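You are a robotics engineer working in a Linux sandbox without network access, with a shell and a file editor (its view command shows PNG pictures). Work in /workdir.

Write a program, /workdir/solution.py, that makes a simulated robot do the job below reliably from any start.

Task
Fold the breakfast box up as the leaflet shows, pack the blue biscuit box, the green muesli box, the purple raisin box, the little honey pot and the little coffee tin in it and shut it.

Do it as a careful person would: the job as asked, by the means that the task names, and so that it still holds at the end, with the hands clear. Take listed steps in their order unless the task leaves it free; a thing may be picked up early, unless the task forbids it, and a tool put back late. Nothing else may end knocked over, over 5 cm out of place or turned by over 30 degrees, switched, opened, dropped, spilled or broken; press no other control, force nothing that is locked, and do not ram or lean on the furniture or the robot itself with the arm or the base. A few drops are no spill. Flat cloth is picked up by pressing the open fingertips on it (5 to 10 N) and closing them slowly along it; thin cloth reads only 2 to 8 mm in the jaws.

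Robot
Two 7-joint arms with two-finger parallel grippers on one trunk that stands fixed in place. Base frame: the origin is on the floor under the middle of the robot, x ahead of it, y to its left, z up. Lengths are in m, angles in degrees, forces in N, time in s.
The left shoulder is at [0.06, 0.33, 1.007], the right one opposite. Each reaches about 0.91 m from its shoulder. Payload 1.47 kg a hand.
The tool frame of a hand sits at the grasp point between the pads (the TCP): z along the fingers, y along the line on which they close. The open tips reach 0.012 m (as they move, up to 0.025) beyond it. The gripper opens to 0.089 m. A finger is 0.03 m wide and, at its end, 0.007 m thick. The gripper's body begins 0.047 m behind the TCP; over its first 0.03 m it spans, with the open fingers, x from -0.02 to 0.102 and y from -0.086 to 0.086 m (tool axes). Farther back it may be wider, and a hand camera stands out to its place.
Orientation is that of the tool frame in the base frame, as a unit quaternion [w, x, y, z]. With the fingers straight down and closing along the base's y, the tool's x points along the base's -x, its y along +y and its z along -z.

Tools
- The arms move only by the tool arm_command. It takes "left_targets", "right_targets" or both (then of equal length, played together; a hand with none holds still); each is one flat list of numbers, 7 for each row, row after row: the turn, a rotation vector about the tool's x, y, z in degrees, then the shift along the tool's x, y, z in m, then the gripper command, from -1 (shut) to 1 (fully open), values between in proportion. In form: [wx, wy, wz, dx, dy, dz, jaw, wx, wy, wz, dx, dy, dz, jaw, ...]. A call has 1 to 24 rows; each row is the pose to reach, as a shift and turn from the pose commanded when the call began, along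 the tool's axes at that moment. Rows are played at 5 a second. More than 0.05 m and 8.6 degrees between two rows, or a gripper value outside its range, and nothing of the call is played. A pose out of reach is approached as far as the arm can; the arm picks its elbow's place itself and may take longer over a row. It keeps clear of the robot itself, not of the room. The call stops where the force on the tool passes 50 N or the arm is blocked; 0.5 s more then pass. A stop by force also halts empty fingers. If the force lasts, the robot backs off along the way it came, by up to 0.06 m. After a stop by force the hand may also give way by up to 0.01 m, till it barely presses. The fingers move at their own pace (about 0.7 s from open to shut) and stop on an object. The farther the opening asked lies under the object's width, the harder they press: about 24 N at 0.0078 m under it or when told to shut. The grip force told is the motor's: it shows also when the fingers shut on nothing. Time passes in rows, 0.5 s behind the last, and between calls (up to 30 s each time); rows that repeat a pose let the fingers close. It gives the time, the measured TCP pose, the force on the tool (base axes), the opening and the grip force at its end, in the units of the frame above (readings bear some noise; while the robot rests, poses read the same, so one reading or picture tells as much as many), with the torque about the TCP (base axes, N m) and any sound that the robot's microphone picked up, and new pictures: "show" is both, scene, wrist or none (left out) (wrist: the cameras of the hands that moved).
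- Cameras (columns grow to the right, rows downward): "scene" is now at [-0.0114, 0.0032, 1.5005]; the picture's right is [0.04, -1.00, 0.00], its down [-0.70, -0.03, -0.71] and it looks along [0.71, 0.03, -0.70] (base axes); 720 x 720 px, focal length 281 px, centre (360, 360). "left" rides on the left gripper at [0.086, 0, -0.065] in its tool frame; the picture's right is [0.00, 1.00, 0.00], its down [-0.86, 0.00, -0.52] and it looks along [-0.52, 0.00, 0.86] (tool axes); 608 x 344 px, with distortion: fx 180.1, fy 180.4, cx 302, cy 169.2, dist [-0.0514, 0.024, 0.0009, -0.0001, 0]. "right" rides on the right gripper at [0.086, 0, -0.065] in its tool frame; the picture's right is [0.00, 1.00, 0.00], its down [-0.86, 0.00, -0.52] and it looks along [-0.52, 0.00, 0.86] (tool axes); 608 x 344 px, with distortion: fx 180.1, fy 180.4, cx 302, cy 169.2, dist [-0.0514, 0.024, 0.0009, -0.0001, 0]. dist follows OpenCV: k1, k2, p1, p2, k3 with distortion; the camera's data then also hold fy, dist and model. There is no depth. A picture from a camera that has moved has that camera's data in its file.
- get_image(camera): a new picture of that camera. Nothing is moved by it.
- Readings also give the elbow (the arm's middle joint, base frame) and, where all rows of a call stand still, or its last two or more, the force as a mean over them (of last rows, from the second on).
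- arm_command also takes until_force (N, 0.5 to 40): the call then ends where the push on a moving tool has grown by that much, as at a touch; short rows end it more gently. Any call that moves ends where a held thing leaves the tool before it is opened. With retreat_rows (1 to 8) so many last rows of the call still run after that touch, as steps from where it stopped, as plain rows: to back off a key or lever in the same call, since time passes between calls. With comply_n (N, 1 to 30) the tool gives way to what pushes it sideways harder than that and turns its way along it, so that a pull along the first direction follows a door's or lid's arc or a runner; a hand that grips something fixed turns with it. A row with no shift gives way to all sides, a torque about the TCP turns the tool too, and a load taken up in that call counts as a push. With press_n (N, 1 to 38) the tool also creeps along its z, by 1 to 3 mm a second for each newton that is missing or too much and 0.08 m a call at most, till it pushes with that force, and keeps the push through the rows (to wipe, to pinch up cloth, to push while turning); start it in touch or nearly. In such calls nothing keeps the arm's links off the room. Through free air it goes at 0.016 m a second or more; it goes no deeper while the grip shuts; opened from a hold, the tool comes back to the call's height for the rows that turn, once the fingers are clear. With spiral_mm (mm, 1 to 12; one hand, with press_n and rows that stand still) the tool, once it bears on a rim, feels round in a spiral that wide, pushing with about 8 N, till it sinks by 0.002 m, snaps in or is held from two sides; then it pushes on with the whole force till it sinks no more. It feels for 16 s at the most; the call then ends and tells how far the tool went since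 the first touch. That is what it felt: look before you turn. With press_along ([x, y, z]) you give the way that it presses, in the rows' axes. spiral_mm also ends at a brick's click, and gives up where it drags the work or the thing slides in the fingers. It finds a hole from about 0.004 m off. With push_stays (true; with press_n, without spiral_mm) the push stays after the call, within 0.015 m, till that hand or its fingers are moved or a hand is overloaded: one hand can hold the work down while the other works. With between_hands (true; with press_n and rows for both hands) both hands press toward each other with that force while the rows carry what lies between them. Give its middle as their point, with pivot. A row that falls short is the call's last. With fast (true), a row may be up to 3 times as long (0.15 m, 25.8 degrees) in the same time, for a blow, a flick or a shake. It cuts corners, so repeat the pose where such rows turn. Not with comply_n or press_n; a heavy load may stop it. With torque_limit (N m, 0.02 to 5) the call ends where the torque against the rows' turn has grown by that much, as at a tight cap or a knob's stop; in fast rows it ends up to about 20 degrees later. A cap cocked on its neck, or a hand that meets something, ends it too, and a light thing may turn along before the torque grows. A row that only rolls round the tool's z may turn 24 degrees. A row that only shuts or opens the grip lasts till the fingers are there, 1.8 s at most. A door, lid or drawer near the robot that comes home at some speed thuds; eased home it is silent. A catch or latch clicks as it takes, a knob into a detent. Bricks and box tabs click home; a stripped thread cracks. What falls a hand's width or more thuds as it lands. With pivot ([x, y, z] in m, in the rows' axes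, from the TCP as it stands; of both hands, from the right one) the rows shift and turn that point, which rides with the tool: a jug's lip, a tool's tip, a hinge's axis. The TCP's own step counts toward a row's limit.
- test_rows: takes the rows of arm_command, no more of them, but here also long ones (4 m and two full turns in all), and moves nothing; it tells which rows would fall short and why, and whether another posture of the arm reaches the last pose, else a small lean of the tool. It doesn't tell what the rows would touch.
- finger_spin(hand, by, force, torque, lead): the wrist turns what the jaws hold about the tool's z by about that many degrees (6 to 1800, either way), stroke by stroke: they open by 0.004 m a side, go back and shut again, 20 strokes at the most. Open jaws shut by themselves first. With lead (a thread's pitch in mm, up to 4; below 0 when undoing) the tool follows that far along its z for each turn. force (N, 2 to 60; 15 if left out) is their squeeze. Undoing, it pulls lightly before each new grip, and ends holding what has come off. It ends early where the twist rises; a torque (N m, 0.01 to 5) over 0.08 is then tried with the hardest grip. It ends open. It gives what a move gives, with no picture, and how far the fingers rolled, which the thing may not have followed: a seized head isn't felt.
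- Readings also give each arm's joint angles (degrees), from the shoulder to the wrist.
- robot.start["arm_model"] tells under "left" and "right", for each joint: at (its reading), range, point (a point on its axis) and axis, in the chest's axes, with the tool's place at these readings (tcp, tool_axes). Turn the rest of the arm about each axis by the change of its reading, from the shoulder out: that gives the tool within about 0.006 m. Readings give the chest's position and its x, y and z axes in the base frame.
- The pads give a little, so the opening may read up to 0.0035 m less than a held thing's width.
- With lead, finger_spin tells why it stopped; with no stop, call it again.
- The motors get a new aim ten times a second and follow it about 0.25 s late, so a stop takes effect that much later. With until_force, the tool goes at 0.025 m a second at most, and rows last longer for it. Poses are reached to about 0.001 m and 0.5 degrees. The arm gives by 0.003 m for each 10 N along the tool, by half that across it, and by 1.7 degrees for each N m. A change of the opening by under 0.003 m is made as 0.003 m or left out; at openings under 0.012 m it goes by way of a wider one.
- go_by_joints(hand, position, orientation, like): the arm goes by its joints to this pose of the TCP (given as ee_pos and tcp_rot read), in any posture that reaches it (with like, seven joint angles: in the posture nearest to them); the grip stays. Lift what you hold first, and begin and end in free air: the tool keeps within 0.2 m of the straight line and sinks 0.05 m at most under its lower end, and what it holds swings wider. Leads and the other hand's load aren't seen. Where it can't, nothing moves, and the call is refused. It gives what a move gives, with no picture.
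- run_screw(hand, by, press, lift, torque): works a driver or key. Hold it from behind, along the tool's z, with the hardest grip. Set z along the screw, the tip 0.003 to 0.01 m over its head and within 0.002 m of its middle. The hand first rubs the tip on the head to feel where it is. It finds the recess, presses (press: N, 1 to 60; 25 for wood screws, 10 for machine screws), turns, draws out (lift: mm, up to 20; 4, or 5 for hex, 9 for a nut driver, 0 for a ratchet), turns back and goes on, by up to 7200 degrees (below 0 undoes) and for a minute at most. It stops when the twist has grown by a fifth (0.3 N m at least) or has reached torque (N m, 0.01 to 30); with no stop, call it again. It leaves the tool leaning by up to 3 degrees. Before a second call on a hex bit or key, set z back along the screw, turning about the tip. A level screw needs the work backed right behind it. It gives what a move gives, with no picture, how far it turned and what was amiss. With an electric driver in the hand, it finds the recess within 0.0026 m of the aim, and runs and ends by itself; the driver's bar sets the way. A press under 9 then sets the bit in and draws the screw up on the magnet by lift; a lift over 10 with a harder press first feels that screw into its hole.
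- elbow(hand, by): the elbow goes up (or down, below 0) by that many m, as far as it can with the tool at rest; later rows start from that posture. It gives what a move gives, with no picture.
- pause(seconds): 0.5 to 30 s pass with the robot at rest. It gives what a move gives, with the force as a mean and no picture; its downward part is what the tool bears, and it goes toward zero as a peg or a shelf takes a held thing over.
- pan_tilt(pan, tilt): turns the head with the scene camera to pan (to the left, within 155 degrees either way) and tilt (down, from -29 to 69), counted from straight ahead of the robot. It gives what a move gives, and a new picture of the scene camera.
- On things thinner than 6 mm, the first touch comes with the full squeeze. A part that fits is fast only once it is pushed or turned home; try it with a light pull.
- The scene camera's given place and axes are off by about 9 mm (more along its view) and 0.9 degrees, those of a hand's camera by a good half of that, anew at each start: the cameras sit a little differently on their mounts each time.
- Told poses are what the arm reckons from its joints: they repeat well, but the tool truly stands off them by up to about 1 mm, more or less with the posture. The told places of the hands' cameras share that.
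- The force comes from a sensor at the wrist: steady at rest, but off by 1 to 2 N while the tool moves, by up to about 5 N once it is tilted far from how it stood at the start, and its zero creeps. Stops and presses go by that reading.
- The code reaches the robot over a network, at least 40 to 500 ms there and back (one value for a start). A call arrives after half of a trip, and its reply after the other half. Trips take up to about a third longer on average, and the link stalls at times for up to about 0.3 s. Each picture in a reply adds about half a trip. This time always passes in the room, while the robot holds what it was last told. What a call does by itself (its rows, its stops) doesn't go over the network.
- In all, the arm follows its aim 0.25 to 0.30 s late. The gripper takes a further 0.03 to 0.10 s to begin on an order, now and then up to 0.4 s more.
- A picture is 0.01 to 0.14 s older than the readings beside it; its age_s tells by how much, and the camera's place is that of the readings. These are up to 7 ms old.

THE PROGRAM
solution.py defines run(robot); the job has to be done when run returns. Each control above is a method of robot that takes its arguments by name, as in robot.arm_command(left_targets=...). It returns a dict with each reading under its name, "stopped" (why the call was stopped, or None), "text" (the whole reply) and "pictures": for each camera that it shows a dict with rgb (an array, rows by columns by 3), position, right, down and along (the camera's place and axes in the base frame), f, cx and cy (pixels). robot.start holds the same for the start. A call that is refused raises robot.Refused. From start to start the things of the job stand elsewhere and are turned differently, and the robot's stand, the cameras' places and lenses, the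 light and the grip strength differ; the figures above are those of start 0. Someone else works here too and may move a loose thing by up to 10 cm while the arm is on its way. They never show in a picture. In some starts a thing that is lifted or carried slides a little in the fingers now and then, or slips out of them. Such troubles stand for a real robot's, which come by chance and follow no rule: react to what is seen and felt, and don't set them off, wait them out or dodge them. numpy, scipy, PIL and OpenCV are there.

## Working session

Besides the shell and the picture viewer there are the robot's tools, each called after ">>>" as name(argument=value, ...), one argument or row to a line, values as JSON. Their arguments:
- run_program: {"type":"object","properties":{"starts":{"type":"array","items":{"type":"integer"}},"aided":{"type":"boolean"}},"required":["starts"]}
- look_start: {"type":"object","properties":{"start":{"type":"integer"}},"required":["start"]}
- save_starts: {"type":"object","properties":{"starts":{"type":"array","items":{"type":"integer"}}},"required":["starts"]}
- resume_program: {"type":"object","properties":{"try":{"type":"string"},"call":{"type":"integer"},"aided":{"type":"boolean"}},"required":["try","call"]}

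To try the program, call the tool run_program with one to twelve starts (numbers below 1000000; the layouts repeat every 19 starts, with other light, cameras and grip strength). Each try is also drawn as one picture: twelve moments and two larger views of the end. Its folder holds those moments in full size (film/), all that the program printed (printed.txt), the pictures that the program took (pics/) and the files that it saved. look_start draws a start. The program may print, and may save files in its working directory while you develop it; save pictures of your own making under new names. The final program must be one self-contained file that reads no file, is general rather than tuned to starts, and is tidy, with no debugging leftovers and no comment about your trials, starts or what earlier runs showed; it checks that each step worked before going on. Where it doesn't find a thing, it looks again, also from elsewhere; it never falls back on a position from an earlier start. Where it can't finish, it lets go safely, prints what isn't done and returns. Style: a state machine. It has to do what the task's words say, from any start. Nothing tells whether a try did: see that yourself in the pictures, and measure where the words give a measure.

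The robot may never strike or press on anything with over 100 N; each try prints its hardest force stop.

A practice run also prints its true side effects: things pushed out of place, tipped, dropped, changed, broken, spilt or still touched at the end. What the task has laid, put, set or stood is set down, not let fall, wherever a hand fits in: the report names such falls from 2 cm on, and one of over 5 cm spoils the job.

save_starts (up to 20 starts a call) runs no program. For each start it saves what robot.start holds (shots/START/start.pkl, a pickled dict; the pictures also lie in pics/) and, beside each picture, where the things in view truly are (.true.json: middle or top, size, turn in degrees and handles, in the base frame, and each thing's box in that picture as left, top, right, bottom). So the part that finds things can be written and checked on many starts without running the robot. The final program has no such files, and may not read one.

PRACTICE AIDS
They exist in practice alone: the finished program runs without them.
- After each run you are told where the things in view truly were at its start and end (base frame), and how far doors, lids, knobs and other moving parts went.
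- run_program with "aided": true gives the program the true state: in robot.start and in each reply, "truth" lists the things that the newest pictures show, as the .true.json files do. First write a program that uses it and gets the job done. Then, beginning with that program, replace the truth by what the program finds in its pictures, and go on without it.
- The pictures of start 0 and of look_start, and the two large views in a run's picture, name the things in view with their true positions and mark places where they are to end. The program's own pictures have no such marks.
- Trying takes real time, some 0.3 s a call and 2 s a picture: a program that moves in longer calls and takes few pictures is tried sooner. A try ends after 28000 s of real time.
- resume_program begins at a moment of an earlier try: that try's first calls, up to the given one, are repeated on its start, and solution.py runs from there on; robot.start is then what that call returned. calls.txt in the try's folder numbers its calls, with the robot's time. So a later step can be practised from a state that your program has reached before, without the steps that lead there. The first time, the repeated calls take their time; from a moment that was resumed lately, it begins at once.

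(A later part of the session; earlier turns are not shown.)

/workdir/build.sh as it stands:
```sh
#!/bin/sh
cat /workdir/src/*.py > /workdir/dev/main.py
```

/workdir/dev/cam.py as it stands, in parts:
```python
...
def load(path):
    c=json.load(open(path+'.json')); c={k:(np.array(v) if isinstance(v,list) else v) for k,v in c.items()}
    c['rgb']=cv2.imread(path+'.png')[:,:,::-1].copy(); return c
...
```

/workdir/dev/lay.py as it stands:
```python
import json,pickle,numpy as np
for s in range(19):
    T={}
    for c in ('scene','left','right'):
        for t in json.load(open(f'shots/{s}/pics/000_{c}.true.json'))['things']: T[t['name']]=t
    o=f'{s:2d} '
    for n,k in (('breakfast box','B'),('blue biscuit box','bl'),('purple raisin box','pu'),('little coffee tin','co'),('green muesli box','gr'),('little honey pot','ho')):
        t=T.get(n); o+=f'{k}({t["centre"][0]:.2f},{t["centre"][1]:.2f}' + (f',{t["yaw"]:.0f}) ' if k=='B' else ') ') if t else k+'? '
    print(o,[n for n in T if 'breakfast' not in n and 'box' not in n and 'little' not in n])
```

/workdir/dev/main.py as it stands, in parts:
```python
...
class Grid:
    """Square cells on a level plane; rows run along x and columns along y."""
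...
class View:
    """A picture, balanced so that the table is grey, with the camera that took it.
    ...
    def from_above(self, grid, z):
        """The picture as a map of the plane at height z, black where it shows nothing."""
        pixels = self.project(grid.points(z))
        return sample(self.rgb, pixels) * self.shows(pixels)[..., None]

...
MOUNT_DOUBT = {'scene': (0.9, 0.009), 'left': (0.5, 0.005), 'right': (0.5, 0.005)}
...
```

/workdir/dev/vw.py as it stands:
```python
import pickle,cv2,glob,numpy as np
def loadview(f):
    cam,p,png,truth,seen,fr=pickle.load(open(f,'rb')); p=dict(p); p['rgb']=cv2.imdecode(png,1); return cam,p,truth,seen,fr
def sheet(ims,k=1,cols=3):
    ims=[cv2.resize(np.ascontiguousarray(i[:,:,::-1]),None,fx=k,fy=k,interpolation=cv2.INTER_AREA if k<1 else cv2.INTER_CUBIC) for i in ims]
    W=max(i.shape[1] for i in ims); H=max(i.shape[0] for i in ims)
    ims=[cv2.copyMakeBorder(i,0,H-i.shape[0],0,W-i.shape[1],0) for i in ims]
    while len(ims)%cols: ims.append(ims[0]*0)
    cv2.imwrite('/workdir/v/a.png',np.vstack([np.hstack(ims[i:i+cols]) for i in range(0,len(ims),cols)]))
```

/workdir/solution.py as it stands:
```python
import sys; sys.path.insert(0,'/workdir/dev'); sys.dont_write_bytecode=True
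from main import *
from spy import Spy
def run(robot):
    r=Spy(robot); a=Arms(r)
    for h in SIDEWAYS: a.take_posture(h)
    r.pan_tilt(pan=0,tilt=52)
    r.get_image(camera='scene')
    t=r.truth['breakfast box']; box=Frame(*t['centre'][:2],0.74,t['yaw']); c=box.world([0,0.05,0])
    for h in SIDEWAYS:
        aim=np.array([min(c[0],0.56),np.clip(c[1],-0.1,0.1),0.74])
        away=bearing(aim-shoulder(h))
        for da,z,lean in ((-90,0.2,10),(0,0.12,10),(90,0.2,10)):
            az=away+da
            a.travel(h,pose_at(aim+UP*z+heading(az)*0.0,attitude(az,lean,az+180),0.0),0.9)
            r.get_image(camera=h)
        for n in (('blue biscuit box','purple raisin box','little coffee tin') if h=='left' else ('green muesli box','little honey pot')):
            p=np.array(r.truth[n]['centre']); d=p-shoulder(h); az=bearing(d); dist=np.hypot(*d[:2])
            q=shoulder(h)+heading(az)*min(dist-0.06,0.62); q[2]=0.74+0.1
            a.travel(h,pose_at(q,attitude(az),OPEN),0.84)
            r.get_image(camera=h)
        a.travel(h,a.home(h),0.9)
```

View /workdir/start0/pics/000_scene.png

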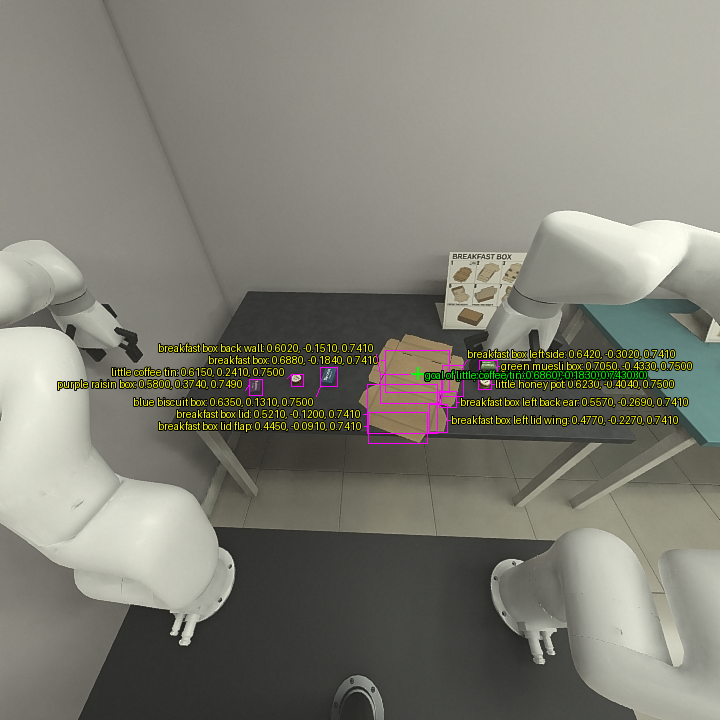

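```bash
cd /workdir && python3 dev/lay.py && ls v && for r in 026 027 028 029 030; do echo "== $r"; cat runs/${r}_start9/solution.py; done
```

```text
 0 B(0.69,-0.18,69) bl(0.64,0.13) pu(0.58,0.37) co(0.61,0.24) gr(0.70,-0.43) ho(0.62,-0.40)  []
 1 B(0.54,-0.08,-108) bl(0.63,0.17) pu(0.70,0.08) co(0.52,0.21) gr(0.47,-0.30) ho(0.46,-0.46)  []
 2 B(0.58,0.00,-63) bl(0.58,0.32) pu(0.73,0.34) co(0.84,0.34) gr(0.68,-0.27) ho(0.82,-0.13)  []
 3 B(0.55,0.09,-115) bl(0.62,0.30) pu(0.78,0.27) co(0.47,0.42) gr(0.69,-0.22) ho(0.61,-0.22)  []
 4 B(0.59,-0.15,-101) bl(0.49,0.08) pu(0.57,0.20) co(0.65,0.05) gr(0.47,-0.39) ho(0.69,-0.38)  []
 5 B(0.50,-0.10,-108) bl(0.52,0.14) pu(0.60,0.11) co(0.77,0.02) gr(0.60,-0.34) ho(0.51,-0.33)  []
 6 B(0.58,-0.10,-84) bl(0.59,0.13) pu(0.69,0.13) co(0.79,0.12) gr(0.59,-0.40) ho(0.67,-0.39)  []
 7 B(0.59,0.08,-86) bl(0.68,0.44) pu(0.70,0.35) co(0.46,0.36) gr(0.60,-0.20) ho(0.51,-0.35)  []
 8 B(0.57,-0.03,-63) bl(0.52,0.39) pu(0.67,0.27) co(0.47,0.20) gr(0.58,-0.26) ho(0.59,-0.39)  []
 9 B(0.50,-0.08,-84) bl(0.70,0.24) pu(0.58,0.24) co(0.78,0.09) gr(0.62,-0.30) ho(0.54,-0.40)  []
10 B(0.60,-0.03,-82) bl(0.60,0.20) pu(0.81,0.20) co(0.60,0.28) gr(0.59,-0.29) ho(0.72,-0.30)  []
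11 B(0.59,0.03,-98) bl(0.50,0.31) pu(0.71,0.21) co(0.64,0.35) gr(0.77,-0.32) ho(0.79,-0.40)  []
12 B(0.56,-0.07,-105) bl(0.47,0.26) pu(0.50,0.17) co(0.61,0.18) gr(0.79,-0.33) ho(0.63,-0.49)  []
13 B(0.63,-0.19,2) bl(0.55,0.18) pu(0.68,0.22) co(0.56,0.36) gr(0.76,-0.48) ho(0.55,-0.43)  []
14 B(0.55,-0.00,-119) bl(0.48,0.44) pu(0.66,0.21) co(0.67,0.37) gr(0.61,-0.37) ho(0.58,-0.23)  []
15 B(0.53,-0.18,-106) bl(0.61,0.14) pu(0.44,0.13) co(0.64,0.03) gr(0.67,-0.46) ho(0.50,-0.41)  []
16 B(0.55,0.07,-106) bl(0.52,0.35) pu(0.64,0.41) co(0.72,0.25) gr(0.72,-0.30) ho(0.53,-0.22)  []
17 B(0.59,-0.03,-114) bl(0.45,0.24) pu(0.69,0.33) co(0.54,0.20) gr(0.38,-0.17) ho(0.46,-0.19)  []
18 B(0.60,-0.20,153) bl(0.63,0.07) pu(0.72,0.04) co(0.42,0.04) gr(0.72,-0.53) ho(0.41,-0.49)  []
a.png
b.png
mont0.png
mont1.png
== 026
import sys; sys.path.insert(0,'/workdir/dev'); sys.dont_write_bytecode=True
from prim import *
def run(robot):
    b=Bot(robot,('025_start9',198))
    H=(0.0666,0.0513)
    def lid(a0,a1,s=0.07):
        r=gop(b,'left',[(pol(H,s,a,np.interp(a,[90,180],[0.007,0.0013])),ori(0,np.interp(a,[90,180],[55,10]),90)) for a in np.linspace(a0,a1,4)],0,0.01,tag=f'lid{a1}')
        return np.linalg.norm(r['left_contact_force'])
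    Rh=ori(0,45,-90)
    b.go('right',[[0,-0.072,0.056],[0,-0.085,0.07]],Rh,w=0.008,step=0.005,tag='off')
    b.go('right',[[0,-0.085,0.07]]*2,Rh,w=0.0,step=0.005,tag='off')
    lid(145,152); lid(152,156)
    b.go('right',[[0,-0.07,0.064],[0,-0.057,0.064]],Rh,w=0.0,step=0.005,tag='guide')
    lid(156,160); lid(160,166)
    b.go('right',[[0,-0.07,0.064],[0,-0.10,0.08]],Rh,w=0.0,step=0.005,tag='away')
    A=(166,170,174,178,182,186,190)
    for a0,a1 in zip(A,A[1:]):
        if lid(a0,a1)>20: break
    b.pic('scene')
    b.wait(8,'left','right')
    for z in (0.055,0.06,0.07,0.1,0.16): b.go('left',[0,0.0,z],ori(0,10,90),step=0.005,tag='up')
    b.wait(10)
    b.pic('scene')
== 027
import sys; sys.path.insert(0,'/workdir/dev'); sys.dont_write_bytecode=True
from prim import *
def run(robot):
    b=Bot(robot,('024_start9',179))
    sx=1
    R=ori(0,12,90)
    def f(a,r=0.040,e=0.0185):
        a=np.radians(a); return np.array([sx*(0.1015-r*np.sin(a)+e*np.cos(a)),(0.0631+r*np.cos(a)+e*np.sin(a)),0.02])
    def sweep(a0,a1,e,t):
        b.go('left',[f(a0,e=e)+Z*0.06]+[f(a,e=e) for a in np.linspace(a0,a1,8)],R,step=0.03,tag=f'to {a1}')
        if t: b.wait(t,'left')
        b.go('left',[f(a,e=e) for a in np.linspace(a1,a0,8)]+[f(a0,e=e)+Z*0.06],R,tag='release')
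        b.wait(2)
    b.jump('left',f(115,e=-0.0185)+Z*0.08,R,0)
    sweep(115,60,-0.0185,0)
    sweep(115,30,-0.0185,0)
    sweep(100,0,-0.0185,8)
    sweep(-10,60,0.0185,0)
    sweep(10,90,0.0185,0)
    sweep(20,90,0.0185,20)
    sweep(20,90,0.0185,0)
    sweep(20,120,0.0185,8)
== 028
import sys; sys.path.insert(0,'/workdir/dev'); sys.dont_write_bytecode=True
from prim import *
def run(robot):
    b=Bot(robot,('021_start9',124)); b.truebox()
    b.cmd['left']=b.meas('left')
    R=ori(180,22,-90)
    b.jump('right',[0,0.15,0.12],R,0)
    hold(b,'right',(-0.01,0.17),R,20)
    flap(b,'left',(0,0.2395),90,0.0415,90)
    b.jump('left',[0.17,0.195,0.09],ori(0),0.03)
    flap(b,'left',(0.0965,0.195),0,0.0425,153,w=0.03)
    b.go('left',[0.1,0.32,0.12],ori(0),w=0.03)
    unhold(b,'right',0.1); b.truebox()
    R=ori(0,25,-90)
    b.jump('right',[0.02,0.17,0.1],R); hold(b,'right',(0.02,0.17),R,20)
    b.jump('left',[-0.17,0.195,0.09],ori(180),0.03)
    flap(b,'left',(-0.0965,0.195),180,0.0425,153,w=0.03)
    unhold(b,'right',0.12); b.truebox()
    R=ori(0)
    b.jump('right',[0,-0.063,0.1],R,0.03)
    b.go('right',[0,-0.063,0.008],R,w=0.03)
    b.go('right',[[0,-0.063,0.007]]*4,R,w=0.0,tag='pinch')
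    backears(b)
    base=b.cmd['right']
    R=ori(0,55,90)
    b.jump('left',[0,0.31,0.09],R,0)
    tilt(b,'right',[0,-0.068,0],0,9,base)
    b.go('left',[[0,0.29,0.02],[0,0.222,0.02]],R)
    tilt(b,'right',[0,-0.068,0],9,0,base)
    H=(0.0666,0.0013)
    def bw(a0,a1): b.go('left',[pol(H,np.interp(a,[60,90],[0.152,0.11]),a,0.007) for a in np.linspace(a0,a1,8)],R,step=0.015,tag=f'bw{a1}')
    bw(12,50); bw(50,97); b.wait(5); bw(97,38)
    b.go('right',[[0,-0.063,0.008]]*3+[[0,-0.063,0.075]],ori(0),w=0.02); b.truebox()
== 029
import sys; sys.path.insert(0,'/workdir/dev'); sys.dont_write_bytecode=True
from prim import *
def run(robot):
    b=Bot(robot,('028_start9',181))
    b.go('left',[0,0.25,0.07],ori(0,55,90))
    b.play({'left':b.dense('left',[pusher(b,90,40)])})
    Rh=ori(0,55,-90)
    b.go('right',[[0,-0.075,0.075],[0,-0.068,0.0525]],Rh,w=0.008)
    b.go('right',[[0,-0.065,0.049],[0,-0.065,0.040]],Rh,w=0.008,step=0.003,tag='hold')
    b.play({'left':b.dense('left',[pusher(b,90,a) for a in np.linspace(40,90,10)],0.02)},tag='bw')
    for g0,g1 in ((90,70),(70,50),(50,40)):
        b.play({'left':b.dense('left',[pusher(b,g) for g in np.linspace(g0,g1,6)],0.01)},tag=f'g{g1}')
    b.go('right',[[0,-0.07,0.054],[0,-0.1,0.075]],Rh,w=0.008,step=0.005,tag='off')
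    b.play({'right':b.dense('right',[b.pose([0,-0.1,0.145],ori(0,45,-90)),guide(b,40,30)])},tag='over')
    b.play({'right':b.dense('right',[guide(b,40,f) for f in np.linspace(30,85,8)],0.01)},tag='fold')
    G=(40,35,30,26,23,20,17,14)
    for g0,g1 in zip(G,G[1:]):
        gs=np.linspace(g0,g1,4)
        b.play({'left':[pusher(b,g) for g in gs],'right':[guide(b,g,np.interp(g,[23,30,40],[103,97,85]),np.interp(g,[14,23],[0.022,0.03])) for g in gs]},tag=f'g{g1}')
    b.go('right',[[0,-0.07,0.066],[0,-0.10,0.08]],ori(0,45,-90),w=0.0,step=0.005,tag='away')
    for g0,g1 in ((14,7),(7,0)):
        b.play({'left':b.dense('left',[pusher(b,g) for g in np.linspace(g0,g1,4)],0.01)},tag=f'g{g1}')
    b.play({'left':b.dense('left',[pusher(b,0,dz=0.005)],0.002)},tag=f'press')
    b.wait(8,'left','right')
    for dz in (0,-0.005,-0.02,-0.08): b.play({'left':b.dense('left',[pusher(b,0,dz=dz)],0.01)},tag=f'up')
    for i in range(3): b.wait(20)
    b.pic('scene')
== 030
import sys; sys.path.insert(0,'/workdir/dev'); sys.dont_write_bytecode=True
from prim import *
def run(robot):
    b=Bot(robot,('029_start9',190))
    P=lambda h,L,step=0.01,**k: b.play({h:b.dense(h,L,step)},**k)
    P('right',[horn(b,-0.1,0.15),hornarc(b,40,25)],0.04,tag='over')
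    P('right',[hornarc(b,40,f) for f in np.linspace(25,92,8)],tag='fold')
    G=(40,35,31,27)
    for g0,g1 in zip(G,G[1:]):
        gs=np.linspace(g0,g1,4)
        b.play({'left':[pusher(b,g) for g in gs],'right':[hornarc(b,g,92) for g in gs]},tag=f'g{g1}')
    for Y in (-0.055,-0.050,-0.046,-0.042,-0.038):
        P('right',[horn(b,Y,0.073)],0.003,tag=f'Y{Y}')
    G=(27,24,21,18,15)
    for g0,g1 in zip(G,G[1:]):
        gs=np.linspace(g0,g1,4)
        b.play({'left':[pusher(b,g) for g in gs],'right':[horn(b,-0.038,np.interp(g,[18,27],[0.064,0.073])) for g in gs]},tag=f'g{g1}')
    P('right',[horn(b,-0.06,0.064)],0.004,tag='ease')
    P('right',[horn(b,-0.1,0.08)],0.02,tag='away')
    for g0,g1 in ((15,10),(10,5),(5,0)):
        P('left',[pusher(b,g) for g in np.linspace(g0,g1,4)],tag=f'g{g1}')
    P('left',[pusher(b,0,dz=0.005)],0.002,tag=f'press')
    b.wait(8,'left','right')
    for dz in (0,-0.005,-0.02,-0.08): P('left',[pusher(b,0,dz=dz)],tag=f'up')
    for i in range(3): b.wait(20)
    b.pic('scene')
```

```bash
cd /workdir && for r in 015 016 017 018 019 020 021 022 023 024 025 031; do echo "== $r"; cat runs/${r}_start9/solution.py | tail -n +3; done
```

```text
== 015
def run(robot):
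    b=Bot(robot,('013_start9',70)); b.truebox()
    T=Two(b,'right',(0.0,-0.0666),-90,w=0.045)
    T.go([(-0.004,0.08)],0.004,tag='90')
    T.go([(0.05,0.075),(0.09,0.075)],0.01,tag='release')
    X=0.04
    gop(b,'right',[(np.array([X,-0.17,0.13]),chain(X,55,0)[1])],0.06,0.04)
    gop(b,'right',[chain(X,52,0,0.06),chain(X,52,0)],0.06,tag='around')
    gop(b,'right',[chain(X,52,0)]*5,0.0,tag='pinch')
    A=[(52,0),(45,25),(35,50),(25,75),(15,100),(10,115)]
    for p,q in zip(A,A[1:]):
        gop(b,'right',[chain(X,*v) for v in np.linspace(p,q,5)[1:]],0.0,tag=f'bend{q}')
    b.pic('left')
    b.wait(3)
    gop(b,'right',[chain(X,*v) for v in np.linspace((10,115),(40,60),6)[1:]],0.0,tag=f'back')
    gop(b,'right',[chain(X,40,60)]*3+[chain(X,40,60,0.07)],0.05,tag=f'open')
    b.pic('left')
== 016
def run(robot):
    b=Bot(robot,('012_start9',54)); b.truebox()
    unhold(b,'left')
    R=ori(90)
    b.jump('left',[-0.106,0.028,0.1],R,0.04)
    b.go('left',[[-0.106,0.028,0.012]],R,w=0.04)
    b.go('left',[[-0.1015,0.028,0.008]],R,w=0.02)
    b.go('left',[[-0.1015,0.028,0.006]]*5,R,w=0.0,tag='pinch')
    rad=b.B.T@unit((b.W([-0.1,0,0])-b.kin['left'].pt[0])*[1,1,0])
    b.go('left',np.array([-0.1015,0.028,0.0026])-10*(0.00033*rad+0.0007*Z),R,step=0.004,tag='hold')
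    T=Two(b,'right',(0.0,-0.0666),-90,w=0.045,cam=-1)
    b.jump('right',[0.0,-0.17,0.1],ori(90),0.045)
    T.lift(0.1045,d=0.007,amax=80,parts=3)
    for y,z in ((0.01,0.09),(0.0,0.09),(-0.01,0.088),(-0.02,0.082),(-0.03,0.074),(-0.038,0.064),(-0.04,0.056),(-0.04,0.048)):
        T.go([(y,z)],0.004,tag=f'roll')
    b.pic('left')
    b.wait(3)
    T.go([(-0.034,0.08),(0.0,0.11),(0.05,0.12)],0.006,tag='up')
    b.pic('left')
== 017
def run(robot):
    b=Bot(robot,('016_start9',81)); b.truebox()
    R=ori(0); X=0.02
    def P(yi,z,w): return b.pose([X,yi-w/2,z],R,w)
    def go(L,step=0.006,**k): return b.play({'right':b.dense('right',[P(*p) for p in L],step)},**k)
    b.jump('right',[X,-0.15,0.12],R,0.04)
    go([(-0.125,0.08,0.04)],0.03)
    go([(-0.045,0.08,0.04)],0.01,tag='push')
    go([(-0.033,0.065,0.04),(-0.030,0.054,0.04)],tag='down')
    for yi,z in ((-0.030,0.046),(-0.031,0.038),(-0.034,0.030),(-0.039,0.024),(-0.045,0.02),(-0.051,0.018),(-0.056,0.018),(-0.062,0.018)):
        go([(yi,z,yi+0.069)]*2,0.004,tag=f'{yi} {z}')
    b.pic('left')
    go([(-0.05,0.018,0.03)]*3+[(-0.05,0.1,0.03)],0.03,tag='open',show='wrist')
    b.pic('left')
== 018
def run(robot):
    b=Bot(robot,('017_start9',91)); b.truebox()
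    R=ori(0); X=0.02
    def P(yi,z,w): return b.pose([X,yi-w/2,z],R,w)
    def go(L,step=0.006,**k): return b.play({'right':b.dense('right',[P(*p) for p in L],step)},**k)
    for yi,z in ((-0.042,0.014),(-0.042,0.007)):
        go([(yi,z,yi+0.068)]*2,0.004,tag=f'{yi} {z}')
    for yi,w in ((-0.045,0.02),(-0.050,0.012),(-0.055,0.006),(-0.06,0.0),(-0.063,0.0)):
        go([(yi,0.007,w)]*4,0.004,tag=f'{yi} {w}')
    b.pic('left')
    go([(-0.05,0.01,0.03)]*3+[(-0.05,0.1,0.03)],0.03,tag='open',show='wrist')
    b.pic('left')
== 019
def run(robot):
    b=Bot(robot,('018_start9',98)); b.truebox()
    R=ori(0); X=0.02
    def P(yi,z,w): return b.pose([X,yi-w/2,z],R,w)
    def go(L,step=0.006,**k): return b.play({'right':b.dense('right',[P(*p) for p in L],step)},**k)
    for i in range(3): b.wait(2,'right')
    for z in (0.01,0.012,0.014,0.014):
        go([(-0.063,z,0)]*6,0.004,tag=f'{z}')
    b.pic('left')
    go([(-0.05,0.014,0.03)]*3+[(-0.05,0.1,0.03)],0.03,tag='open',show='wrist')
    b.pic('left')
== 020
def run(robot):
    b=Bot(robot,('019_start9',108)); b.truebox()
    R=ori(0); X=0.03
    for t in b.last['truth']: print(t)
    b.go('right',[X,-0.0605,0.07],R)
    for z in (0.056,0.053,0.050,0.047,0.044,0.041,0.038):
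        r=b.go('right',[X,-0.0605,z],R,step=0.002,tag=f'{z}')
    print(r['text'])
    b.go('right',[X,-0.0605,0.1],R)
    b.jump('right',[0.06,-0.01,0.07],ori(90,25,60))
    b.pic('right')
== 021
def run(robot):
    b=Bot(robot,('020_start9',119)); b.truebox()
    b.jump('right',[0.25,-0.05,0.15],ori(0))
    steer(b,'left',(0.52,-0.13),0)
    letgo(b,'left'); b.truebox()
    b.jump('left',[0,0.3,0.12],ori(90),0.089)
    R=ori(0,22,-90)
    b.jump('right',[0,0.15,0.12],R,0)
    hold(b,'right',(0,0.17),R,20)
    flap(b,'left',(0,0.2395),90,0.0415,178)
    b.pic('left')
    b.jump('left',[0.17,0.195,0.09],ori(0),0.03)
    flap(b,'left',(0.0965,0.195),0,0.0425,178,w=0.03)
    b.pic('scene')
== 022
def run(robot):
    b=Bot(robot,('021_start9',148)); b.truebox()
    b.go('left',[0.1,0.32,0.12],ori(0),w=0.03)
    unhold(b,'right',0.02); b.truebox()
    R=ori(0,25,-90)
    b.go('right',[0.02,0.17,0.02],R); hold(b,'right',(0.02,0.17),R,20)
    b.jump('left',[-0.17,0.195,0.09],ori(180),0.03)
    flap(b,'left',(-0.0965,0.195),180,0.0425,165,w=0.03)
    unhold(b,'right',0.12); b.truebox()
    # pinch the front wall, lift the lid
    R=ori(0,15,-90)
    R=ori(0)
    b.jump('right',[0,-0.063,0.1],R,0.03)
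    b.go('right',[0,-0.063,0.008],R,w=0.03)
    b.go('right',[[0,-0.063,0.007]]*4,R,w=0.0,tag='pinch')
    b.go('right',np.array([0,-0.063,0.0026])-10*(0.00033*dirv(25)+0.0007*Z),R,step=0.004,tag='hold')
    b.jump('left',[0,0.29,0.09],ori(90),0.089)
    T=Two(b,'left',(0,0.0666),90)
    T.lift(0.1742,d=0.006,amax=60,parts=6)
    b.pic('scene')
== 023
def run(robot):
    b=Bot(robot,('022_start9',170)); b.truebox()
    base=b.cmd['right']
    R=ori(0,55,90)
    b.jump('left',[0,0.29,0.09],R,0)
    tilt(b,'right',[0,-0.068,0],0,9,base)
    b.go('left',[[0,0.27,0.02],[0,0.222,0.02]],R)
    tilt(b,'right',[0,-0.068,0],9,0,base)
    H=(0.0666,0.0013)
    for a0,a1 in ((12,30),(30,50),(50,70),(70,90)):
        b.go('left',[pol(H,np.interp(a,[60,90],[0.152,0.11]),a,0.007) for a in np.linspace(a0,a1,5)],R,step=0.015,tag=f'bw{a1}')
    b.wait(3)
    H=(0.0666,0.0513)
    def lid(a0,a1,s=0.07):
        gop(b,'left',[(pol(H,s,a,np.interp(a,[90,180],[0.007,0.0013])),ori(0,np.interp(a,[90,180],[55,0]),90)) for a in np.linspace(a0,a1,4)],0,0.01,tag=f'lid{a1}')
    lid(90,105); lid(105,120)
    b.go('right',[[0,-0.063,0.008]]*3+[[0,-0.063,0.062],[0,-0.10,0.062]],ori(0),w=0.02)
    b.go('right',[[0,-0.10,0.03],[0,-0.076,0.02]],ori(0,45,-90),w=0.0)
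    for a in (135,145,152,158,164,170,176,180,184): lid(a-3,a)
    b.pic('scene')
    b.wait(8)
    b.go('left',[0,0.0,0.16],ori(0),step=0.01,tag='up')
    b.wait(5)
    b.pic('scene')
== 024
def run(robot):
    b=Bot(robot,('022_start9',170)); b.truebox()
    base=b.cmd['right']
    for sx in (1,-1):
        R=ori(90-90*sx,12,90)
        def f(a,r=0.040,e=0.0185):
            a=np.radians(a); return [sx*(0.1015-r*np.sin(a)+e*np.cos(a)),(0.0631+r*np.cos(a)+e*np.sin(a)),0.02]
        p=np.array(f(70))
        b.jump('left',p+Z*0.08,R,0)
        b.go('left',[p]+[f(a) for a in np.linspace(70,160,10)],R,step=0.02,tag='ear')
        b.wait(5)
        b.go('left',[f(a) for a in np.linspace(160,75,6)]+[p+Z*0.08],R,tag='release')
    R=ori(0,55,90)
    b.jump('left',[0,0.29,0.09],R,0)
    tilt(b,'right',[0,-0.068,0],0,9,base)
    b.go('left',[[0,0.27,0.02],[0,0.222,0.02]],R)
    tilt(b,'right',[0,-0.068,0],9,0,base)
    H=(0.0666,0.0013)
    for a0,a1 in ((12,30),(30,50),(50,70),(70,90)):
        b.go('left',[pol(H,np.interp(a,[60,90],[0.152,0.11]),a,0.007) for a in np.linspace(a0,a1,5)],R,step=0.015,tag=f'bw{a1}')
    b.wait(3)
    H=(0.0666,0.0513)
    def lid(a0,a1,s=0.07):
        gop(b,'left',[(pol(H,s,a,np.interp(a,[90,180],[0.007,0.0013])),ori(0,np.interp(a,[90,180],[55,0]),90)) for a in np.linspace(a0,a1,4)],0,0.01,tag=f'lid{a1}')
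    lid(90,105); lid(105,120); return
    b.go('right',[[0,-0.063,0.008]]*3+[[0,-0.063,0.062],[0,-0.10,0.062]],ori(0),w=0.02)
    b.go('right',[[0,-0.10,0.03],[0,-0.076,0.02]],ori(0,45,-90),w=0.0)
    for a in (135,145,152,158,164,170,176,180,184): lid(a-3,a)
    b.pic('scene')
    b.wait(8)
    b.go('left',[0,0.0,0.16],ori(0),step=0.01,tag='up')
    b.wait(5)
    b.pic('scene')
== 025
def run(robot):
    b=Bot(robot,('024_start9',188))
    R=ori(0,55,90)
    H=(0.0666,0.0013)
    def bw(a0,a1): b.go('left',[pol(H,np.interp(a,[60,90],[0.152,0.11]),a,0.007) for a in np.linspace(a0,a1,5)],R,step=0.015,tag=f'bw{a1}')
    bw(90,38)
    b.go('right',[[0,-0.063,0.008]]*3+[[0,-0.063,0.075]],ori(0),w=0.02); b.truebox()
    Rh=ori(0,45,-90)
    b.go('right',[[0,-0.075,0.075],[0,-0.068,0.0525]],Rh,w=0.008)
    b.go('right',[[0,-0.065,0.049],[0,-0.065,0.040]],Rh,w=0.008,step=0.003,tag='hold')
    bw(38,70); bw(70,90)
    H=(0.0666,0.0513)
    def lid(a0,a1,s=0.07):
        gop(b,'left',[(pol(H,s,a,np.interp(a,[90,180],[0.007,0.0013])),ori(0,np.interp(a,[90,180],[55,10]),90)) for a in np.linspace(a0,a1,4)],0,0.01,tag=f'lid{a1}')
    A=(90,105,120,135,145,152,158,164,170,176,180,186,192)
    for a0,a1 in zip(A,A[1:]): lid(a0,a1)
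    b.pic('scene')
    b.wait(8,'left','right')
    b.go('left',[0,0.0,0.16],ori(0),step=0.01,tag='up')
    b.wait(5)
    b.pic('scene')
== 031
def run(robot):
    b=Bot(robot)
    b.jump('right',[0.3,0,0.25],ori(0),0.089)
    def trial(R,w,dz,d,name):
        b.truebox()
        z=0.0026+low(R,w)
        b.go('left',[[0,0,0.05],[0,0,z+0.003]],R,w=w)
        b.go('left',[0,0,z-dz],R,w=w,step=0.004,tag=name+' press')
        b.go('left',[d[0],d[1],z-dz],R,w=w,step=0.005,tag='drag')
        b.go('left',[d[0],d[1],0.05],R,w=w,step=0.01,tag='up')
    b.jump('left',[-0.1,0,0.2],ori(180),0.089)
    trial(ori(180),0.089,0.002,(0,0.03),'open light')
    trial(ori(180),0.089,0.008,(0,0.03),'open firm')
    trial(ori(180),0.0,0.004,(0,0.03),'shut')
    trial(ori(180,20,180),0.089,0.004,(0,0.03),'lean x')
    trial(ori(180,25,-90),0.089,0.004,(0,0.03),'lean y')
    trial(ori(180,25,-90),0.089,0.004,(0,-0.03),'lean y back')
```

```bash
cd /workdir && python3 - <<'E'
import json
for t in json.load(open('shots/9/pics/000_scene.true.json'))['things']: print(t)
E
grep -rl "" runs/*/pics/*.png | head -0; ls runs/001* runs/002* runs/003* | head -60
```

```text
{'name': 'breakfast box', 'centre': [0.5, -0.082, 0.741], 'size': [0.203, 0.133, 0.003], 'yaw': -84.0, 'tilt': 0, 'foot_top_z': [0.74, 0.743], 'box': [333, 361, 403, 404]}
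{'name': 'blue biscuit box', 'centre': [0.702, 0.236, 0.75], 'size': [0.07, 0.04, 0.02], 'yaw': 6.0, 'tilt': 0, 'foot_top_z': [0.74, 0.76], 'box': [267, 332, 280, 351]}
{'name': 'breakfast box inside', 'top': [0.501, -0.081, 0.743], 'size': [0.176, 0.096], 'yaw': -84.0}
{'name': 'green muesli box', 'centre': [0.622, -0.304, 0.75], 'size': [0.06, 0.04, 0.02], 'yaw': -153.0, 'tilt': 0, 'foot_top_z': [0.74, 0.76], 'box': [414, 338, 434, 356]}
{'name': 'purple raisin box', 'centre': [0.582, 0.238, 0.749], 'size': [0.05, 0.035, 0.018], 'yaw': 155.0, 'tilt': 0, 'foot_top_z': [0.74, 0.758], 'box': [261, 359, 278, 376]}
{'name': 'little honey pot', 'centre': [0.535, -0.399, 0.75], 'size': [0.036, 0.036, 0.02], 'yaw': 70.0, 'tilt': 0, 'foot_top_z': [0.74, 0.76], 'box': [452, 357, 464, 369]}
{'name': 'little coffee tin', 'centre': [0.778, 0.092, 0.75], 'size': [0.038, 0.038, 0.02], 'yaw': -45.0, 'tilt': 0, 'foot_top_z': [0.74, 0.76], 'box': [308, 319, 319, 329]}
{'name': 'breakfast box right front ear', 'centre': [0.42, -0.217, 0.741], 'handles': [[0.397, -0.215, 0.741]], 'moves': 'turns', 'axis': [-0.1, 1.0, 0.0], 'pivot': [0.45, -0.215, 0.741], 'now': -0.0, 'shut_open': [90.0, 0.0], 'box': [403, 389, 421, 408]}
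{'name': 'breakfast box right side', 'centre': [0.512, -0.208, 0.741], 'moves': 'turns', 'axis': [-1.0, -0.1, 0.0], 'pivot': [0.51, -0.183, 0.741], 'now': 0.0, 'shut_open': [90.0, 0.0], 'box': [391, 359, 417, 392]}
{'name': 'breakfast box front wall', 'centre': [0.408, -0.091, 0.741], 'moves': 'turns', 'axis': [-0.1, 1.0, 0.0], 'pivot': [0.434, -0.088, 0.741], 'now': -0.0, 'shut_open': [90.0, 0.0], 'box': [339, 393, 408, 419]}
{'name': 'breakfast box wall top', 'centre': [0.38, -0.094, 0.741], 'moves': 'turns', 'axis': [-0.1, 1.0, 0.0], 'pivot': [0.384, -0.093, 0.741], 'now': -0.0, 'shut_open': [90.0, 0.0], 'box': [343, 406, 407, 420]}
{'name': 'breakfast box left back ear', 'centre': [0.578, 0.053, 0.741], 'handles': [[0.6, 0.045, 0.741]], 'moves': 'turns', 'axis': [0.1, -1.0, 0.0], 'pivot': [0.55, 0.051, 0.741], 'now': 0.0, 'shut_open': [90.0, 0.0], 'box': [318, 358, 332, 373]}
{'name': 'breakfast box inner wall', 'centre': [0.352, -0.096, 0.741], 'handles': [[0.336, -0.098, 0.741]], 'moves': 'turns', 'axis': [-0.1, 1.0, 0.0], 'pivot': [0.377, -0.094, 0.741], 'now': -0.0, 'shut_open': [90.0, 0.0], 'box': [343, 408, 411, 435]}
{'name': 'breakfast box left lid wing', 'centre': [0.669, 0.051, 0.741], 'handles': [[0.679, 0.068, 0.741]], 'moves': 'turns', 'axis': [1.0, 0.1, 0.0], 'pivot': [0.668, 0.033, 0.741], 'now': 0.0, 'shut_open': [90.0, 0.0], 'box': [317, 335, 332, 357]}
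{'name': 'breakfast box left side', 'centre': [0.487, 0.044, 0.741], 'moves': 'turns', 'axis': [1.0, 0.1, 0.0], 'pivot': [0.49, 0.019, 0.741], 'now': 0.0, 'shut_open': [90.0, 0.0], 'box': [318, 371, 339, 406]}
{'name': 'breakfast box right back ear', 'centre': [0.603, -0.198, 0.741], 'handles': [[0.624, -0.192, 0.741]], 'moves': 'turns', 'axis': [0.1, -1.0, 0.0], 'pivot': [0.575, -0.202, 0.741], 'now': 0.0, 'shut_open': [90.0, 0.0], 'box': [388, 347, 404, 361]}
runs/002_start11:
calls.txt
film
film.png
pics
printed.txt
solution.py

runs/003_start9:
calls.txt
film
film.png
pics
printed.txt
solution.pyls: cannot access 'runs/001*': No such file or directory
```

```bash
cd /workdir && ls runs/002_start11/pics runs/003_start9/pics; cat runs/002_start11/solution.py | head -40; for r in 009 010 011 012 013 014; do echo "== $r"; cat runs/${r}_start*/solution.py | tail -n +3; done
```

```text
runs/002_start11/pics:
000_left.json
000_left.png
000_right.json
000_right.png
000_scene.json
000_scene.png
003_right.json
003_right.png
003_scene.json
003_scene.png
004_right.json
004_right.png
005_right.json
005_right.png
008_right.json
008_right.png
009_right.json
009_right.png
010_right.json
010_right.png

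runs/003_start9/pics:
000_left.json
000_left.png
000_right.json
000_right.png
000_scene.json
000_scene.png
011_right.json
011_right.png
011_scene.json
011_scene.png
016_right.json
016_right.png
033_right.json
033_right.png
034_left.json
034_left.png
import numpy as np, cv2, pickle
from scipy.spatial.transform import Rotation as Rot, Slerp
def q2R(q): return Rot.from_quat([q[1],q[2],q[3],q[0]]).as_matrix()
def R2q(R):
    x,y,z,w=Rot.from_matrix(R).as_quat(); return [w,x,y,z]
def unit(v): v=np.asarray(v,float); return v/np.linalg.norm(v)
def frame(z,x):
    z=unit(z); x=np.asarray(x,float); x=unit(x-z*(x@z)); return np.c_[x,np.cross(z,x),z]
class Bot:
    def __init__(s,robot):
        s.r=robot; s.last=robot.start; s.cmd={}; s.jaw={}
        for h in ('left','right'):
            s.cmd[h]=s.meas(h); s.jaw[h]=float(np.clip(s.last[h+'_grip_width']/0.0445-1,-1,1))
    def meas(s,h): return np.array(s.last[h+'_ee_pos']),q2R(s.last[h+'_tcp_rot'])
    def go(s,h,p,R,jaw=None,step=0.04,ang=8,show='none',**kw):
        p0,R0=s.cmd[h]; p=np.array(p,float)
        if jaw is not None: s.jaw[h]=jaw
        rv=Rot.from_matrix(R0.T@R).as_rotvec()
        n=int(max(1,np.ceil(np.linalg.norm(p-p0)/step),np.ceil(np.degrees(np.linalg.norm(rv))/ang)))
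        P=[(p0+(p-p0)*(i+1)/n,R0@Rot.from_rotvec(rv*(i+1)/n).as_matrix()) for i in range(n)]
        for k in range(0,n,24):
            p0,R0=s.cmd[h]; rows=[]
            for pp,RR in P[k:k+24]:
                rows+=list(np.degrees(Rot.from_matrix(R0.T@RR).as_rotvec()))+list(R0.T@(pp-p0))+[s.jaw[h]]
            s.last=s.r.arm_command(**{h+'_targets':[float(x) for x in rows]},show=show if k+24>=n else 'none',**kw)
            s.cmd[h]=P[k:k+24][-1]
            if s.last['stopped']:
                s.cmd[h]=s.meas(h); break
        print(h,'->',np.round(p,4),'\n',s.last['text'])
        return s.last
def run(robot):
    import os; print(os.getcwd(), os.path.exists('/workdir/dev'), dir(robot))
    b=Bot(robot)
    print(robot.start.get('truth'))
    D=frame([0,0,-1],[-1,0,0])
    # camera-down orientation: camera looks straight down
    a=np.arcsin(0.5165)
    Rd=frame([-np.sin(a),0,-np.cos(a)],[-1,0,0])
    b.go('right',[0.55,-0.3,1.0],D)
    Rl=frame([0.7,0,-0.7],[0,0,-1]) 
== 009
def run(robot):
    sys.stdout=open('/workdir/log.txt','w',buffering=1)
    b=Bot(robot)
    w=0.089; sp=w+0.007
    def two(A,B):
        a=np.array([A[0],sp/2,A[1]]); c=np.array([B[0],-sp/2,B[1]])
        y=unit(a-c); x=unit(np.cross(y,Z)); R=frame(-np.cross(x,y),x)
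        return b.pose((a+c)/2+0.015*x,R,w)
    def g(L,step=0.002,**k): return b.play({'right':b.dense('right',[two(*p) for p in L],step,2)},**k)
    for i in range(3):
        g([((0.075,0.025),)*2],0.01,tag=f'over')
        g([((0.14,0.025),)*2],0.01,tag='release')
    g([((0.075,0.025),)*2],0.01,tag=f'over')
    b.upd(robot.pause(seconds=30),'wait',['right'])
    g([((0.14,0.025),)*2],0.01,tag='release')
    g([((0.075,0.025),)*2],0.01,tag=f'over')
    for z in (0.02,0.015,0.010): g([((0.075,z),)*2],0.01,tag=f'down')
    g([((0.075,0.025),)*2],0.01,tag=f'over')
    for x in (0.085,0.092,0.098,0.103,0.108,0.115): g([((x,0.025),)*2],0.01,tag='back')
    g([((0.14,0.025),)*2],0.01,tag='release')
    b.pic('left')
== 010
def run(robot):
    b=Bot(robot)
    b.jump('right',[0.3,0,0.25],ori(0),0.089)
    R=ori(180,0)
    b.jump('left',[-0.1,0,0.2],R,0.089)
    for p in ([-0.03,-0.1,0.1],[-0.03,0.02,0.1],[-0.06,0.15,0.1]):
        b.go('left',p,ori(180,20),w=0.089,show='wrist')
    b.go('left',[0,0,0.02],R,w=0.089)
    b.go('left',[0,0,-0.004],R,w=0.089,step=0.005,tag='press')
    b.go('left',[-0.06,0,-0.004],R,w=0.089,step=0.01,tag='drag')
    b.go('left',[-0.06,0,-0.004],ori(200),w=0.089,step=0.01,tag='turn')
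    b.go('left',[-0.06,0,-0.010],ori(200),w=0.089,step=0.01,tag='press')
    b.go('left',[-0.06,0,-0.010],ori(180),w=0.089,step=0.01,tag='turn')
    b.go('left',[-0.09,0.01,-0.010],ori(180),w=0.089,step=0.01,tag='drag')
    b.go('left',[-0.09,0.01,0.1],ori(180),w=0.089,step=0.01,tag='up')
== 011
def run(robot):
    b=Bot(robot)
    b.O=np.array([0.44,-0.3,0.74]); b.B=np.eye(3)
    for az,ds in ((-90,(4,12,20,28,34,40,46,52,60)),(180,(4,30,50,60,70))):
        R=ori(az if az!=180 else 0) 
        if az==180: break
        b.jump('right',[-0.07,0,0.15],R,0.0)
        for d in ds:
            b.go('right',[-0.075 if d>38 else -0.05,0,-d/1000],R)
            b.go('right',[0.02,0,-d/1000],R,until_force=2,tag=f'd={d}')
            t=b.tip('right'); b.go('right',t-[0.03,0,0],R)
        b.go('right',[-0.07,0,0.15],R)
    R=ori(0,0)
    b.jump('right',[-0.1,0,0.15],R,0.0)
    for d in (4,20,40,50,60):
        b.go('right',[-0.05,0,-d/1000],R)
        b.go('right',[0.02,0,-d/1000],R,until_force=2,tag=f'd={d}')
        t=b.tip('right'); b.go('right',t-[0.03,0,0],R)
== 012
def run(robot):
    b=Bot(robot)
    b.jump('left',[-0.15,0,0.2],ori(180,12),0)
    b.jump('right',[0.2,0,0.2],ori(0),0.089)
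    hold(b,'left',(-0.03,0),ori(180,12))
    side(b,'right',1)
    unhold(b,'left')
    b.go('left',[-0.18,0,0.09],ori(180),w=0.089)
    hold(b,'right',(0.03,0),ori(0,12))
    side(b,'left',-1)
    ear(b,'left',-1,-1)
    ear(b,'left',-1,1)
    unhold(b,'right')
    b.go('right',[0.15,0,0.09],ori(0))
    hold(b,'left',(-0.04,0),ori(180,12))
    ear(b,'right',1,1)
    ear(b,'right',1,-1)
    b.pic('scene');b.pic('left');b.pic('right')
== 013
def run(robot):
    b=Bot(robot,('012_start9',54))
    unhold(b,'left',0.02)
    t=b.tip('left'); R=ori(170,15)
    b.go('left',[-0.05,0.028,0.02],R)
    b.go('left',[-0.05,0.028,0.0026+low(R)+0.003],R)
    rad=b.B.T@unit((b.W([0,0,0])-b.kin['left'].pt[0])*[1,1,0])
    b.go('left',np.array([-0.05,0.028,0.0026+low(R)])-20*(0.00038*rad+0.0007*Z),R,step=0.004,tag='hold')
    T=Two(b,'right',(0.0,-0.0666),-90,w=0.045)
    b.go('right',[0.05,-0.2,0.1],ori(-90),w=0.045)
    T.lift(0.1045,d=0.007,amax=80,parts=6)
    for y,z in ((0.01,0.085),(0.0,0.080),(-0.01,0.075),(-0.02,0.068),(-0.03,0.062),(-0.038,0.056),(-0.038,0.048),(-0.034,0.04)):
        T.go([(y,z)],0.004,tag=f'roll',show='wrist' if z in (0.056,0.04) else 'none')
        if z in (0.056,0.04): b.pic('left')
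    T.go([(-0.034,0.12)],0.006,tag='up')
    b.pic('left')
== 014
def run(robot):
    b=Bot(robot,('013_start9',70)); b.truebox()
    T=Two(b,'right',(0.0,-0.0666),-90,w=0.045)
    T.go([(-0.004,0.08)],0.004,tag='90')
    T.go([(0.05,0.075),(0.09,0.075)],0.01,tag='release')
    X=0.04
    gop(b,'right',[(np.array([X,-0.17,0.13]),chain(X,55,0)[1])],0.06,0.04)
    gop(b,'right',[chain(X,52,0,0.06),chain(X,52,0)],0.06,tag='around')
    gop(b,'right',[chain(X,52,0)]*5,0.0,tag='pinch')
    A=[(52,0),(45,25),(35,50),(25,75),(15,100),(10,115)]
    for p,q in zip(A,A[1:]):
        gop(b,'right',[chain(X,*v) for v in np.linspace(p,q,5)[1:]],0.0,tag=f'bend{q}')
    b.pic('left')
    b.wait(3)
    gop(b,'right',[chain(X,*v) for v in np.linspace((10,115),(40,60),6)[1:]],0.0,tag=f'back')
    gop(b,'right',[chain(X,40,60)]*3+[chain(X,40,60,0.07)],0.05,tag=f'open')
    b.pic('left')
```

```bash
cd /workdir && python3 - <<'E'
import cv2,numpy as np
ims=[cv2.imread(f'runs/002_start11/pics/{n}_right.png') for n in ('003','004','005','008')]
cv2.imwrite('v/a.png',np.vstack([np.hstack(ims[:2]),np.hstack(ims[2:])]))
E
```

```text
(no output)
```

View /workdir/v/a.png

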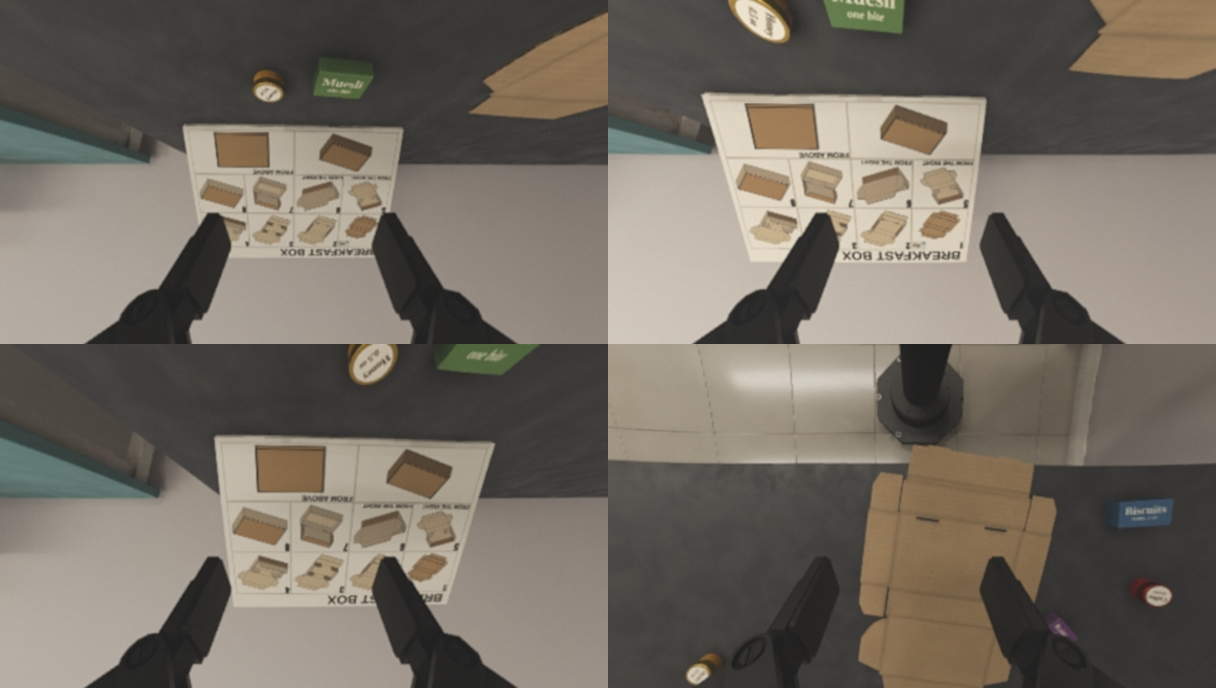

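```bash
cd /workdir && python3 - <<'E'
import cv2,numpy as np
a=cv2.imread('runs/002_start11/pics/010_right.png'); b=cv2.imread('runs/002_start11/pics/005_right.png')[80:275,200:510]
b=cv2.resize(b[::-1,::-1],None,fx=4,fy=4,interpolation=cv2.INTER_CUBIC)
cv2.imwrite('v/a.png',b)
E
```

```text
(no output)
```

View /workdir/v/a.png

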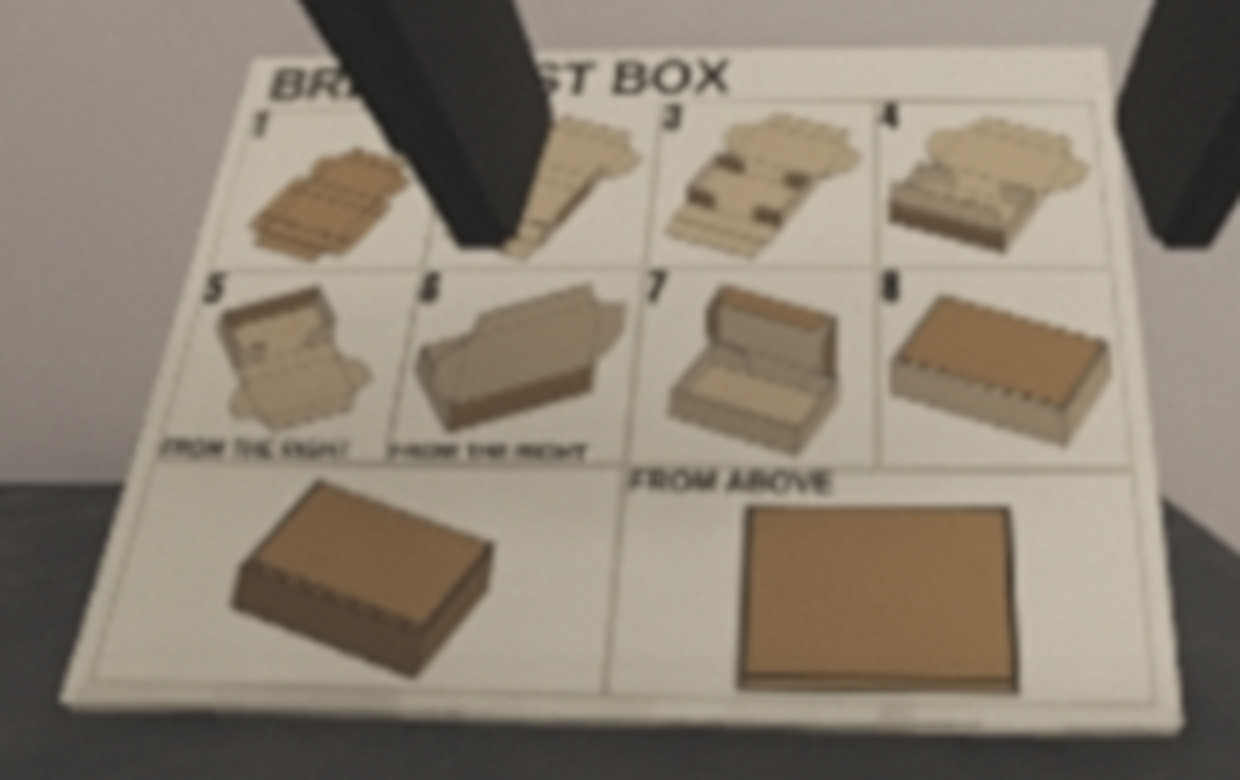

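```bash
cd /workdir && ./build.sh && cat > dev/t_tab.py <<'E'
import sys,time; sys.path.insert(0,'/workdir/dev'); sys.dont_write_bytecode=True
from vw import *; from main import *; import main
ims=[]
for d in sorted(glob.glob('/workdir/runs/033_*')):
    mounts={c:np.zeros(6) for c in MOUNT_DOUBT}
    L=[loadview(f) for f in sorted(glob.glob(d+'/view_*scene*'))]
    v=View('scene',L[1][1],mounts)
    g=Grid((0.2,-0.75),(1.1,0.75),0.0025)
    im=v.from_above(g,0.74)[::-1,::-1]
    ims.append(np.clip(im*1.5,0,255).astype(np.uint8))
sheet(ims,1,2)
E
python3 dev/t_tab.py
```

```text
(no output)
```

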